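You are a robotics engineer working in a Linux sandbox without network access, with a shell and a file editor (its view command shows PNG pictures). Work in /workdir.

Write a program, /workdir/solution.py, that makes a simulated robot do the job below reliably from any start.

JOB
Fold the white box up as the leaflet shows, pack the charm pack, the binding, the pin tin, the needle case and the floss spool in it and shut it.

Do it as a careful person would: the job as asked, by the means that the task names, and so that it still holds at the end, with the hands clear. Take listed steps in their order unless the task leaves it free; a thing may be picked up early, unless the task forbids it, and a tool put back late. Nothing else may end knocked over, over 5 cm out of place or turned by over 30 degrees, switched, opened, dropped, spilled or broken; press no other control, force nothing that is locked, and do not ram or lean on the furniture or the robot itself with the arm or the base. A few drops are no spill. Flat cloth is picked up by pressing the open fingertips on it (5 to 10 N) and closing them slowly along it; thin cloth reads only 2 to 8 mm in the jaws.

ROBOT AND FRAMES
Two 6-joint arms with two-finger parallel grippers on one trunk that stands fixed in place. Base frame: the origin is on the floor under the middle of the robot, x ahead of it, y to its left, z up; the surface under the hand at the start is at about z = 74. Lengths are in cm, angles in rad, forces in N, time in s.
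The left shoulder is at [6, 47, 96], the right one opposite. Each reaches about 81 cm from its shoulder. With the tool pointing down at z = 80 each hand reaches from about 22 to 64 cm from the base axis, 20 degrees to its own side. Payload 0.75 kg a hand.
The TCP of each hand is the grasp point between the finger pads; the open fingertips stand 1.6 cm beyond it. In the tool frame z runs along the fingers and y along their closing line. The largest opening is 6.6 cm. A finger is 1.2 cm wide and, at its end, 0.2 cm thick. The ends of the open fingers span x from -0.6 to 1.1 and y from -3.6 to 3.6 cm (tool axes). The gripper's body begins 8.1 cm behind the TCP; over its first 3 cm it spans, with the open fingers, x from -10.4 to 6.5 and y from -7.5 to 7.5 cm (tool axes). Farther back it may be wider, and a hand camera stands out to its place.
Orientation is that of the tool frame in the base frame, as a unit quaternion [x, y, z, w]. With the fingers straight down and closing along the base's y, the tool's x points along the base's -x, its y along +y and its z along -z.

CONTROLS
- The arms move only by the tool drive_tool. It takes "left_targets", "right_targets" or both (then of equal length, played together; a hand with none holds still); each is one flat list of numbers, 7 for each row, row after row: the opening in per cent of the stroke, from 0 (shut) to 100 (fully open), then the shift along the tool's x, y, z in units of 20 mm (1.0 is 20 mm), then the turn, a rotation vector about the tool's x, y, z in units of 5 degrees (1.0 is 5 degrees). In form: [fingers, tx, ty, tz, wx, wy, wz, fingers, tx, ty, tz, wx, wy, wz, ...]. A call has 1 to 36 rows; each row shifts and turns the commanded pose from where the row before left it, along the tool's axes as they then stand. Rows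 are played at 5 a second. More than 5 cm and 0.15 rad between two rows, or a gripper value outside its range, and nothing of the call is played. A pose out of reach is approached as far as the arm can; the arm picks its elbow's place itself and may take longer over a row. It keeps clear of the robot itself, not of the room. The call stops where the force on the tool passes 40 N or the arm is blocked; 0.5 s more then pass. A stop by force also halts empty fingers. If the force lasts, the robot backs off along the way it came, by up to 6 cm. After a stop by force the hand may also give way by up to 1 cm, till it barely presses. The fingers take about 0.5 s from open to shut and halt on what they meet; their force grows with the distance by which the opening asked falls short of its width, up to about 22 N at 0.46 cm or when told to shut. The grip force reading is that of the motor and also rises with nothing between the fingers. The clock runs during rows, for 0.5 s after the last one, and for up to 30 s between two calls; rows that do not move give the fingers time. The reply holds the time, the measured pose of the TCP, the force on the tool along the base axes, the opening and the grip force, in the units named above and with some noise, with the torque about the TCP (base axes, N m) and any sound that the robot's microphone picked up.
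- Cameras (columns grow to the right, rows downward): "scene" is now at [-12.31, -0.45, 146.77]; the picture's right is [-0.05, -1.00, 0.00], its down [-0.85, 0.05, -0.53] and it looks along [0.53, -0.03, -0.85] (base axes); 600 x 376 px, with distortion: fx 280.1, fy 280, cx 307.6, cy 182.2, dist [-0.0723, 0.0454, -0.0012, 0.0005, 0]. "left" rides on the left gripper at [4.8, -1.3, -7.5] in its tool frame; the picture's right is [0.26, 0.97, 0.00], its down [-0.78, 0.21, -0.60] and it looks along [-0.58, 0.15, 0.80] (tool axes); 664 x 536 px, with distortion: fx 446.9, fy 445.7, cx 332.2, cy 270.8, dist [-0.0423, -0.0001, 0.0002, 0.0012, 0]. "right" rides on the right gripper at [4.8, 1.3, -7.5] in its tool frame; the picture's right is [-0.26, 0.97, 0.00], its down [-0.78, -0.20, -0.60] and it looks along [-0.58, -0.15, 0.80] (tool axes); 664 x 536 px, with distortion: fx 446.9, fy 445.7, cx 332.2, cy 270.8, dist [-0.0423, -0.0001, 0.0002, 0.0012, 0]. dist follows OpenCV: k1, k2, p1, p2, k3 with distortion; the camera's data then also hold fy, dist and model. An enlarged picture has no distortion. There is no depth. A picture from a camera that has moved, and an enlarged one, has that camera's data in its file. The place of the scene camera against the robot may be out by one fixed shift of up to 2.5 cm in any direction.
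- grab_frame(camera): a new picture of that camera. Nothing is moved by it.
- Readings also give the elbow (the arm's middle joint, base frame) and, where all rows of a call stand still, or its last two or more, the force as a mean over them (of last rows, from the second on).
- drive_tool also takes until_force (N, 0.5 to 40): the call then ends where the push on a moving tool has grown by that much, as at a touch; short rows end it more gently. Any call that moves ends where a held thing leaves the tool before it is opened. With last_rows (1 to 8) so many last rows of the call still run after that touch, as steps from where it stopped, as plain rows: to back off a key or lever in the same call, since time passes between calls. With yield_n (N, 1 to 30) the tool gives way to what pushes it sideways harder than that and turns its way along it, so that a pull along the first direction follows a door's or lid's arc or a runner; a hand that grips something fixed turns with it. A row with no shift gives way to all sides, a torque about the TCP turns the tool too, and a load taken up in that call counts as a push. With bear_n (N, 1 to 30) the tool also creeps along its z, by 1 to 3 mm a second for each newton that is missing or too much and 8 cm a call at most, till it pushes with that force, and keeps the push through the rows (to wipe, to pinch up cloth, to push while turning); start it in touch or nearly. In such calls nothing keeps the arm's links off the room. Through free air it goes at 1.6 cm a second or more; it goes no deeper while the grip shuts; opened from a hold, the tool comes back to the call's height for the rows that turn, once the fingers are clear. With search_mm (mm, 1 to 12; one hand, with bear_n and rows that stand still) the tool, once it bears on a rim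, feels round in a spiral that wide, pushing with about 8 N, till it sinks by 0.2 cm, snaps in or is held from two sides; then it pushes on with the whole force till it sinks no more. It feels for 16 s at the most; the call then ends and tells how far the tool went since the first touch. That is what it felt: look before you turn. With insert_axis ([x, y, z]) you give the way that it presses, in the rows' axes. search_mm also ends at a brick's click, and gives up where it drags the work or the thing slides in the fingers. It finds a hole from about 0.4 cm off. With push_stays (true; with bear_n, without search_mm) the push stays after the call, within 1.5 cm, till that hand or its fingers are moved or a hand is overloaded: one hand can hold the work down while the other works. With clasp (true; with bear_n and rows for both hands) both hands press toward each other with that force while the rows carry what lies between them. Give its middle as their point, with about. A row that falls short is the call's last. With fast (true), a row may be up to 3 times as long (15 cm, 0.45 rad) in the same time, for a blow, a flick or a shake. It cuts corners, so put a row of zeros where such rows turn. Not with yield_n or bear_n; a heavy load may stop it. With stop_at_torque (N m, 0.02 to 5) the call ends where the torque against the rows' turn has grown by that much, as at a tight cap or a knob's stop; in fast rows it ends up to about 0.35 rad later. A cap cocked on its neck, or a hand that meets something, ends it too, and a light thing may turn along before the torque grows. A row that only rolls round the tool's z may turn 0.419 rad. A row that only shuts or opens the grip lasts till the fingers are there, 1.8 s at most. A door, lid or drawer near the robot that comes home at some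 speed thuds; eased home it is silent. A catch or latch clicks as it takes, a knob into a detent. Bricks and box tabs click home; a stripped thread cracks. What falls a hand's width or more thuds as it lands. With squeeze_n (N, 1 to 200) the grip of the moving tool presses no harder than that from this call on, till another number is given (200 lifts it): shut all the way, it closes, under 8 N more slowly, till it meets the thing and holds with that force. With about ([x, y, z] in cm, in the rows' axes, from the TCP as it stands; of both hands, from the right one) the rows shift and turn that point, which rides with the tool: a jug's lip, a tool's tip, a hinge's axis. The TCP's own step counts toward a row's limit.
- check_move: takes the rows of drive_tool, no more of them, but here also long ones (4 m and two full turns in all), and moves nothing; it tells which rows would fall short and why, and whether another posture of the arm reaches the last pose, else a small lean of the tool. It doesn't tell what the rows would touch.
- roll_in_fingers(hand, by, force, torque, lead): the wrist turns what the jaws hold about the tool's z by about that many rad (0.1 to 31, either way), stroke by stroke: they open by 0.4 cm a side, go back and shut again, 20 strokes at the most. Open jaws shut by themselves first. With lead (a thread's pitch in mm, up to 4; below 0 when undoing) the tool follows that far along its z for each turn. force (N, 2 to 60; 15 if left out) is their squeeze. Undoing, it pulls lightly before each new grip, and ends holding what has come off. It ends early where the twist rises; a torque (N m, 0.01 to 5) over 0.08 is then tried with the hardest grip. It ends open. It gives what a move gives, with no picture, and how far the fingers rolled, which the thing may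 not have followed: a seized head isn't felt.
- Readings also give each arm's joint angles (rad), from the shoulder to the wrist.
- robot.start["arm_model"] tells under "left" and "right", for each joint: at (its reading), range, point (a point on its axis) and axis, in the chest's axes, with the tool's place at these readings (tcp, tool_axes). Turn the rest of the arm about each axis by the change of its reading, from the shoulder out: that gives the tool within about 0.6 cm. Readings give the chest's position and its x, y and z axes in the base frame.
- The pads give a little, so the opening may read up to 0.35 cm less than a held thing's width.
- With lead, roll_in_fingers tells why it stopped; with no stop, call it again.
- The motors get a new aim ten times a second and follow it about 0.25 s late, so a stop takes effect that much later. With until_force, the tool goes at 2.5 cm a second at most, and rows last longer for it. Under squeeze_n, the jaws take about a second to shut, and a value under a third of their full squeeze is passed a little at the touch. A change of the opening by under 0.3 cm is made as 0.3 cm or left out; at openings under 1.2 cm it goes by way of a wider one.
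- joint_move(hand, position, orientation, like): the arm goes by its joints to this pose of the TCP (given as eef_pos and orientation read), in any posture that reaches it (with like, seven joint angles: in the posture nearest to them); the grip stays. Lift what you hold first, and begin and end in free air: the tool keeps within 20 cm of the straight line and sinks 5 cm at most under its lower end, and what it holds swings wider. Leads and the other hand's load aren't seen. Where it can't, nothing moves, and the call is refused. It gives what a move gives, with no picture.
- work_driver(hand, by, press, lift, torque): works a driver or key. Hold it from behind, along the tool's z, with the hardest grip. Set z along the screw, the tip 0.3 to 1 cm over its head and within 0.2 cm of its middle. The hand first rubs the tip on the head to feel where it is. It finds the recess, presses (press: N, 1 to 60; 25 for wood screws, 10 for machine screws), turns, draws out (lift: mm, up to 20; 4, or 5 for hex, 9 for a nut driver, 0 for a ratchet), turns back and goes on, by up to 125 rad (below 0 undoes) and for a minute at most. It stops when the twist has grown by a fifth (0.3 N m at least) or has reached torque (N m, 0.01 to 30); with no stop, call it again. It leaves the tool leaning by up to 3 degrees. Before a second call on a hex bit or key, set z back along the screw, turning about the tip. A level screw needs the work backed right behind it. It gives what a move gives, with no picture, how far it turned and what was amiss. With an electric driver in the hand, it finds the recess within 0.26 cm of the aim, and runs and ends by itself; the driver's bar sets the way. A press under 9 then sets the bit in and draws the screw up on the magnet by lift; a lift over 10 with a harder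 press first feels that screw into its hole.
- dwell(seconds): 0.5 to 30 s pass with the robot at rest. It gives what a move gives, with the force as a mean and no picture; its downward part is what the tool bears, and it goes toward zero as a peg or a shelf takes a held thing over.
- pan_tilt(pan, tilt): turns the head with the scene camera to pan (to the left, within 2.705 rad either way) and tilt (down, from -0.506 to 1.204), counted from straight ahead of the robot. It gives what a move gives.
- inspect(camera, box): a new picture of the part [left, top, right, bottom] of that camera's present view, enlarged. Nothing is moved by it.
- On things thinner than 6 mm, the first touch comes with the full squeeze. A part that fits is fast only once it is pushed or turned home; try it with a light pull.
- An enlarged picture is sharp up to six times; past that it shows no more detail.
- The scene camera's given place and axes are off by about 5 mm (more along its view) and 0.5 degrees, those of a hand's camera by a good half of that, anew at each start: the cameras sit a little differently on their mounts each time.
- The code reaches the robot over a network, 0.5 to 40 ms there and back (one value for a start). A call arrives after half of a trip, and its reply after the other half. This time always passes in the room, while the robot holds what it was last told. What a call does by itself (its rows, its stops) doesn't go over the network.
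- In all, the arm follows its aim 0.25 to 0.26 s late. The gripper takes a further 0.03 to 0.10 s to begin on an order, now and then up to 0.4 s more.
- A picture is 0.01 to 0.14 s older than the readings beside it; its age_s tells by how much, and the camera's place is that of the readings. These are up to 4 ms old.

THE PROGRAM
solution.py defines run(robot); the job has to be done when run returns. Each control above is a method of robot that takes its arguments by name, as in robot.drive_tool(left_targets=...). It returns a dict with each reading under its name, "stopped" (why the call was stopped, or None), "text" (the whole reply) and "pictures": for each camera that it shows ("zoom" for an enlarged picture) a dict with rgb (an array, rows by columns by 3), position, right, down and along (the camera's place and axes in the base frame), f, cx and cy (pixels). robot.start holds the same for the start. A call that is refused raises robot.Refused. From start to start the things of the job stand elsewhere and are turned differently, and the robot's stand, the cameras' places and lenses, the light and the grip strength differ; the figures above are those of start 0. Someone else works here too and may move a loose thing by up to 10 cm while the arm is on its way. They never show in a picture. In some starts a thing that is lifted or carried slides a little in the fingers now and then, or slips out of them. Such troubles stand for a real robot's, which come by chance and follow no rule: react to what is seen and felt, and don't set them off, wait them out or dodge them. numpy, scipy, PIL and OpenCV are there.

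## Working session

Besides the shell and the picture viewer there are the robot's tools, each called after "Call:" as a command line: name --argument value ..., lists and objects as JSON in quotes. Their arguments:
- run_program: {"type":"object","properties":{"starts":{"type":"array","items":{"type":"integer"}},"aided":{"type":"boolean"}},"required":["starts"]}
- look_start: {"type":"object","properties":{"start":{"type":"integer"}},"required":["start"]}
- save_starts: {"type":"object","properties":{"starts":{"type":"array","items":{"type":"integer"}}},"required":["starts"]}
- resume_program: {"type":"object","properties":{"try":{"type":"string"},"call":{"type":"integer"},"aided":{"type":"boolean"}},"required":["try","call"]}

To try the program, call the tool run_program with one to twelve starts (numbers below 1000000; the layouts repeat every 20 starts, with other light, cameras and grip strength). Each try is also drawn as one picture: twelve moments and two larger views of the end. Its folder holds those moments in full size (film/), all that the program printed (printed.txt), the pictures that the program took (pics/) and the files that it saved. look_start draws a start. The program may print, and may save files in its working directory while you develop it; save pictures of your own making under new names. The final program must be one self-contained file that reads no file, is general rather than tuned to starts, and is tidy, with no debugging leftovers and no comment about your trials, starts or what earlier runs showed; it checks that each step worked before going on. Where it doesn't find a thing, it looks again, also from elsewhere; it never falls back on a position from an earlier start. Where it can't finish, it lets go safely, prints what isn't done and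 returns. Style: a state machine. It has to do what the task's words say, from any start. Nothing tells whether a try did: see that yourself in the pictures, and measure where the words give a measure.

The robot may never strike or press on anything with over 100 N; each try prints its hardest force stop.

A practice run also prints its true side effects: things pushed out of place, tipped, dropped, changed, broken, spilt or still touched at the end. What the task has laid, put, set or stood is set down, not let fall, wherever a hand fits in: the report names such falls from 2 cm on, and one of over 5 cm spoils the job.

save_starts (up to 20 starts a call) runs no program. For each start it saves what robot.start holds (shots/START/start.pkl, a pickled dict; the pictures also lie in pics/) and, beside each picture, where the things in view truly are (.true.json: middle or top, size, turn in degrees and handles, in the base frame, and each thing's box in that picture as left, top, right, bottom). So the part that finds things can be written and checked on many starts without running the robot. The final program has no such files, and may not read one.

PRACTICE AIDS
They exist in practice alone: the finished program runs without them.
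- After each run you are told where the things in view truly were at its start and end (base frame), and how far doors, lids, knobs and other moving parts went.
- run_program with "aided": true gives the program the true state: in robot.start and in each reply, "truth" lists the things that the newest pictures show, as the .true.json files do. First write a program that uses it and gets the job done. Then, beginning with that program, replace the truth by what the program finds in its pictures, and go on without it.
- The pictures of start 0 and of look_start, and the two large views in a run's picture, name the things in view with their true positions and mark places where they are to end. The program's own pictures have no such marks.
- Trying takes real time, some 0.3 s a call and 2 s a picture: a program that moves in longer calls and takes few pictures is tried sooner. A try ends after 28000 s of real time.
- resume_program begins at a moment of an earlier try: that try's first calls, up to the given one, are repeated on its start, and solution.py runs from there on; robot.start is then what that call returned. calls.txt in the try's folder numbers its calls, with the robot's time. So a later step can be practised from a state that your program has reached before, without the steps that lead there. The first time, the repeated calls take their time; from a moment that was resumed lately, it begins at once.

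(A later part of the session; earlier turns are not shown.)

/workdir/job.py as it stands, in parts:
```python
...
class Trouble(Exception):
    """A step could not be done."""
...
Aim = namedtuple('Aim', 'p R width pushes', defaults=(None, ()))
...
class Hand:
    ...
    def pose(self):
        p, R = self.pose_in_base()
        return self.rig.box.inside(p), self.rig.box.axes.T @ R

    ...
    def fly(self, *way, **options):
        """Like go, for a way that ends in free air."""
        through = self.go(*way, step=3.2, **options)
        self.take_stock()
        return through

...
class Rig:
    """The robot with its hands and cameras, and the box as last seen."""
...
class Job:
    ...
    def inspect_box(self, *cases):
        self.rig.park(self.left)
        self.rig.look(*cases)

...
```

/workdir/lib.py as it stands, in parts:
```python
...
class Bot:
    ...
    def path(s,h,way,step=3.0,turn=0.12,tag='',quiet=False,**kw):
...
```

```bash
cd /workdir && cat > x_give.py <<'EOF'
"""Dev test: the third pass of look, then giving up with a thing in the hand."""
import dev, job as J, numpy as np
def script(job):
    rig=job.rig; m0=J.Rig.measure; n=[0]
    def m(self,cases,wide):
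        n[0]+=1
        return m0(self,cases,wide) if n[0]>2 else False
    J.Rig.measure=m
    try:
        job.inspect_box()
    finally: J.Rig.measure=m0
    put0=J.put_in; k=[0]
    def put(hand,*a):
        k[0]+=1
        if k[0]<2: return put0(hand,*a)
        p,R=hand.pose(); hand.fly(J.Aim(p+6*J.UP,R)); raise J.Trouble('test')
    J.put_in=put
    job.find_blank=job.pack
    try: job.run()
    finally: J.put_in=put0
EOF
cat > solution.py <<'EOF'
import sys; sys.path.insert(0,'/workdir'); import dev, x_give
def run(robot): dev.run(robot,script=x_give.script)
EOF
```

```text
(no output)
```

Call:
resume_program --try "runs/102_start403" --call 441 --aided true

```text
start 403: the program ran to its end; ended at 973 s after 42 calls; force stops 0; side effects: none; picture: runs/106_start403/film.png
truly, at the start (base frame, cm): white box middle [41.9, 22.9, 74.1], turned 24.0 degrees; charm pack middle [52.8, -8.3, 75.7], turned -83.0 degrees; white box inside top [41.8, 23.0, 74.3], turned 24.0 degrees; binding middle [48.2, -16.0, 75.9], turned -87.0 degrees; pin tin middle [42.8, -8.3, 75.7], turned -87.0 degrees; needle case middle [33.9, -10.2, 75.6], turned -93.0 degrees; floss spool middle [38.7, -17.0, 76.0], turned -87.0 degrees; kit box parts board middle [44.0, -12.2, 74.4], turned -87.0 degrees; white box left front ear middle [36.2, 7.1, 74.1], turned to -0.0 degrees (shut 90.0, open 0.0); white box left side middle [31.3, 18.3, 74.1], turned to 0.0 degrees (shut 90.0, open 0.0); white box inner wall middle [48.9, 6.8, 74.1], turned to 0.0 degrees (shut 90.0, open 0.0); white box wall top middle [47.8, 9.3, 74.1], turned to -0.0 degrees (shut 90.0, open 0.0); white box left back ear middle [26.5, 29.3, 74.1], turned to 0.0 degrees (shut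 90.0, open 0.0); white box front wall middle [46.7, 11.8, 74.1], turned to -0.0 degrees (shut 90.0, open 0.0); doll quilt middle [64.1, -33.2, 75.9], its own corners [[61.7, -37.5, 74.1], [55.2, -32.1, 74.1], [77.2, -33.3, 74.1], [72.4, -44.7, 74.1]], 26% lying open; white box back wall middle [37.1, 34.0, 74.1], turned to -0.0 degrees (shut 90.0, open 0.0)
truly, at the end (base frame, cm): white box middle [33.0, 12.1, 74.1], turned -8.0 degrees; charm pack middle [29.7, 15.2, 75.2], turned -98.0 degrees; white box inside top [33.0, 12.2, 74.3], turned -8.0 degrees; binding middle [48.4, -16.1, 75.9], turned -88.0 degrees; pin tin middle [42.8, -8.3, 75.7], turned -87.0 degrees; needle case middle [33.9, -10.2, 75.6], turned -93.0 degrees; floss spool middle [38.7, -17.0, 76.0], turned -87.0 degrees; white box lid flap middle [34.2, 21.0, 96.6], turned to 67.5 degrees (shut 90.0, open 0.0); white box lid middle [34.6, 23.8, 87.0], turned to 45.4 degrees (shut 90.0, open 0.0); white box left lid wing middle [25.6, 23.0, 87.1], turned to 88.1 degrees (shut 90.0, open 0.0); white box right lid wing middle [43.0, 20.7, 87.1], turned to 88.0 degrees (shut 90.0, open 0.0); white box back wall middle [34.5, 23.2, 76.0], turned to 50.3 degrees (shut 90.0, open 0.0); white box left back ear middle [27.8, 22.3, 76.6], turned to 86.4 degrees (shut 90.0, open 0.0); white box right back ear middle [40.6, 20.6, 76.5], turned to 87.1 degrees (shut 90.0, open 0.0); kit box parts board middle [44.0, -12.2, 74.4], turned -87.0 degrees; white box left side middle [23.9, 13.3, 76.6], turned to 89.3 degrees (shut 90.0, open 0.0)
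truly, parts that move: white box left front ear turns from 90 (shut) to 0 (open) degrees: -0 at the start, -0 to 89.6 on the way, 89.6 at the end; white box left side turns from 90 (shut) to 0 (open) degrees: 0 at the start, 0 to 89.5 on the way, 89.3 at the end; white box inner wall turns from 90 (shut) to 0 (open) degrees: 0 at the start, 0 to 96.6 on the way, 96.6 at the end; white box wall top turns from 90 (shut) to 0 (open) degrees: -0 at the start, -0 to 82.5 on the way, 82.5 at the end; white box left back ear turns from 90 (shut) to 0 (open) degrees: 0 at the start, 0 to 86.6 on the way, 86.4 at the end; white box front wall turns from 90 (shut) to 0 (open) degrees: -0 at the start, -0 to 89.5 on the way, 89.5 at the end; white box back wall turns from 90 (shut) to 0 (open) degrees: -0 at the start, -0 to 50.8 on the way, 50.3 at the end; white box lid flap turns from 90 (shut) to 0 (open) degrees: 67.5 at the start, 67.5 to 67.5 on the way, 67.5 at the end
resumed (np.float64(0.0), -102, '102_start403', 441)
Stopped: test. Not done: pack, shut.
```

```bash
cd /workdir && cut -c1-200 runs/106_start403/log.txt | head -60
```

```text
[442] inspect_box:1421 l p=[ 0.1 19.7 30. ] e=[-0.  0. -0.] F=[-3  3 -3] w=6.59 g=0 | box[33.4 12.2 -7. ] LF=90 Ls=90 Iw=97 Wt=82 LB=87 Fw=90 Bw=51 Lid=46 RB=87 LW=88 Rs=90 RW=88 RF=90 Tk=68 
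[443] look:701 l p=[-1.4 33.4 30.1] e=[ 0.  -0.2  0.1] F=[7 0 1] w=6.59 g=0 | 
[444] turn_head:647 pan_tilt | 
[445] turn_head:648 grab_frame | 
[446] measure:683 inspect | 
[447] measure:687 inspect | 
[448] look:705 l p=[ 0.  19.9 29.8] e=[-0.1  0.2 -0.2] F=[-8  3 -6] w=6.59 g=0 | 
   LOOK 0.9s place=[33.8 12.4 -6.2] err=[0.36 0.23 0.8 ] Bw=55(+5) Fw=90(+0) Iw=100(+3) LB=86(-1) LF=90(+0) Ls=90(+0) LW=86(-3) Lid=41(-5) RB=87(+0) RF=90(+0) Rs=90(-0) RW=89(+1) Wt=80(-2) Tk=71(+4)
[449] pack:1594 r p=[  3.4 -38.2  27.9] e=[ 0.   0.1 -0.1] F=[-5 -6 -4] w=2.46 g=0 | 
[450] inspect_box:1421 l p=[ 0.1 19.6 30. ] e=[ 0.  -0.1 -0. ] F=[-1  2 -5] w=6.59 g=0 | 
[451] measure:683 inspect | 
   LOOK 0.7s place=[33.8 12.4 -6.3] err=[0.37 0.25 0.74] Bw=55(+4) Fw=90(+0) Iw=100(+3) LB=86(-1) LF=90(+0) Ls=90(+0) LW=86(-3) Lid=41(-5) RB=87(+0) RF=90(+0) Rs=90(-0) RW=89(+1) Wt=80(-2) Tk=71(+4)
[452] views:1310 inspect | 
   # charm[ 21.8 -17.9] bindi[ 17.9 -26.1] pin t[ 11.9 -19. ] needl[  3.4 -22.2] floss[  8.6 -28.2]
[453] pick_up:1343 r p=[ 21.6 -18.8  10.6] e=[-0.2  0.  -0. ] F=[-14 -10   0] w=6.59 g=0 | 
[454] look:583 grab_frame | 
   # score 0.75 foot [53.77 -7.83 75.  ] bearing -82 lean 28
[455] pick_up:1365 r p=[ 22.3 -17.9   4.7] e=[ 0.3 -0.1  0.1] F=[-15  -9   2] w=6.59 g=0 | 
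[456] pick_up:1365 r p=[ 22.  -17.6   4.6] e=[-0.   0.1 -0.1] F=[ 8  7 -1] w=6.59 g=0 | 
[457] pick_up:1366 r p=[ 21.9 -17.7   1.1] e=[-0.2  0.  -0.4] F=[-12  -9   3] w=6.59 g=0 | 
[458] pick_up:1369 r p=[ 21.9 -17.7   1.1] e=[-0.1  0.  -0.4] F=[-14 -11   3] w=5.38 g=31 | 
[459] put_in:1382 r p=[ 21.7 -17.8   5.8] e=[-0.2 -0.1 -0.9] F=[ 0 -1 -6] w=5.38 g=31 | 
[460] put_in:1383 r p=[-3.7  2.9  6.2] e=[-0.1 -0.2 -0.4] F=[ -6 -18   0] w=5.38 g=30 | 
[461] put_in:1383 r p=[-3.2  3.1  6.7] e=[0.4 0.  0. ] F=[-2 -4  1] w=5.38 g=30 | 
[462] put_in:1383 r p=[-3.6  3.   6.4] e=[ 0.  -0.1 -0.3] F=[ 7 16 -3] w=5.38 g=31 | 
[463] put_in:1383 r p=[-3.8  3.3  3.7] e=[-0.2  0.1  0.4] F=[1 3 2] w=5.38 g=30 | 
[464] put_in:1383 r p=[-3.7  3.2  3.2] e=[-0.1  0.1 -0.1] F=[1 4 2] w=5.38 g=30 | 
[465] put_in:1384 r p=[-3.5  3.   0.6] e=[ 0.1 -0.1 -0.1] F=[-4 -7  7] w=5.38 g=31 | 
[466] let_go:782 r p=[-3.5 -0.4  6.2] e=[ 0.  -0.1 -0.6] F=[ 5 15 -3] w=6.28 g=0 | box[33.  12.1 -7.8] 
[467] pack:1594 r p=[  3.4 -38.5  28.4] e=[-0.  -0.2  0.4] F=[-1  0 -4] w=6.28 g=0 | 
[468] inspect_box:1421 l p=[ 0.2 19.6 30.3] e=[ 0.1 -0.1  0.3] F=[ 8 -4  4] w=6.59 g=0 | 
[469] measure:683 inspect | 
   LOOK 0.6s place=[33.3 12.3 -7. ] err=[0.34 0.18 1.01] Bw=55(+4) Fw=90(+0) Iw=100(+3) LB=86(-1) LF=90(+0) Ls=90(+1) LW=86(-3) Lid=41(-5) RB=87(+0) RF=90(+0) Rs=90(-0) RW=89(+1) Wt=80(-2) Tk=71(+4)
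[470] views:1310 inspect | 
   # charm[-3.7  2.5] bindi[ 18.7 -25.7] pin t[ 12.5 -18.6] needl[  4.1 -21.9] floss[  9.4 -27.8]
[471] pick_up:1343 r p=[ 18.4 -26.7  10.5] e=[-0.3 -0.1 -0.2] F=[-9 -6  0] w=6.59 g=0 | 
[472] look:583 grab_frame | 
   # score 0.98 foot [ 49.18 -15.6   74.9 ] bearing 0 lean 32
[473] pick_up:1365 r p=[ 19.4 -25.5   4.7] e=[0.3 0.  0.1] F=[2 1 4] w=6.59 g=0 | 
[474] pick_up:1365 r p=[ 19.1 -25.5   4.4] e=[-0.   0.  -0.3] F=[ 8  5 -4] w=6.59 g=0 | 
[475] pick_up:1365 r p=[ 19.  -25.6   4.5] e=[-0.1 -0.1 -0.2] F=[ 6  4 -6] w=6.59 g=0 | 
[476] pick_up:1366 r p=[ 19.2 -25.4   2. ] e=[0.1 0.1 0.5] F=[-7 -5  4] w=6.59 g=0 | 
[477] pick_up:1368 r p=[ 19.3 -25.3   1.6] e=[0.2 0.2 0.1] F=[-1  0  3] w=6.59 g=0 | 
[478] pick_up:1369 r p=[ 19.2 -25.3   1.4] e=[ 0.1  0.2 -0. ] F=[-2 -1  3] w=4.76 g=31 | 
[479] put:16 r p=[ 19.1 -25.4   6.8] e=[-0.2 -0.  -0.6] F=[-1  0 -6] w=4.76 g=31 | 
[480] give_up:1629 l p=[ 0.1 20.  29.8] e=[-0.2  0.1 -0.2] F=[ 0 -2  4] w=6.59 g=0 | 
[481] give_up:1626 r p=[ 19.2 -25.3   1.6] e=[0.2 0.1 0.6] F=[-7 -6  4] w=4.76 g=30 | 
[482] let_go:782 r p=[ 19.2 -29.    7.7] e=[0.  0.1 0.2] F=[ 8  5 -4] w=6.28 g=0 | 
[483] give_up:1629 r p=[  4.2 -38.2  28.2] e=[-0.1 -0.2  0.2] F=[ 0 -1 -3] w=6.28 g=0 | 
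```

View /workdir/runs/106_start403/film.png

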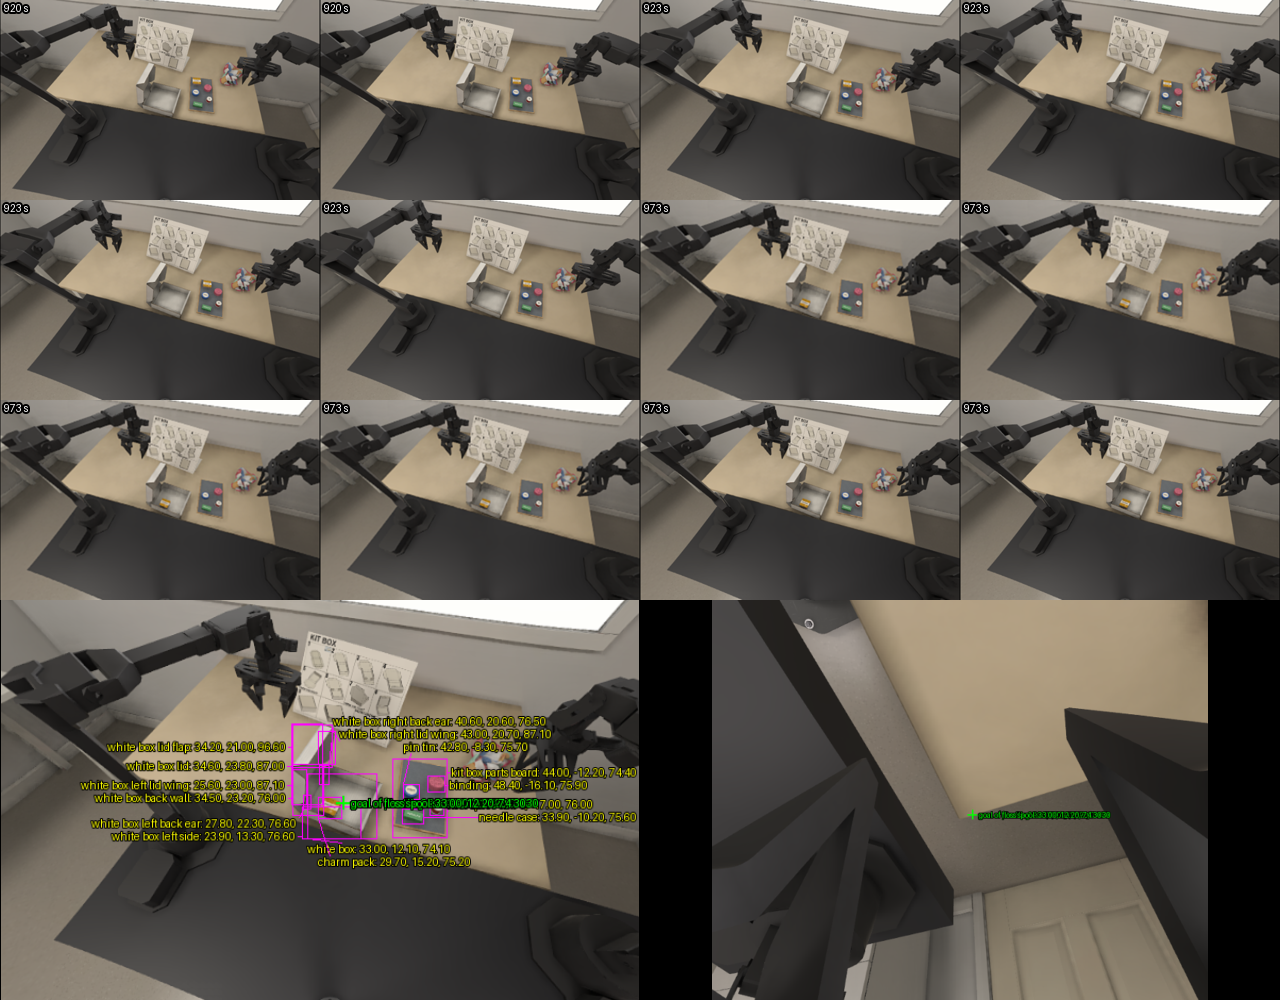

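```bash
cd /workdir && cp final.py solution.py && md5sum solution.py && grep -n "open(\|pickle\|truth\|import dev" solution.py
```

```text
70690a076bad118afab14d4e4b9e132e  solution.py
```

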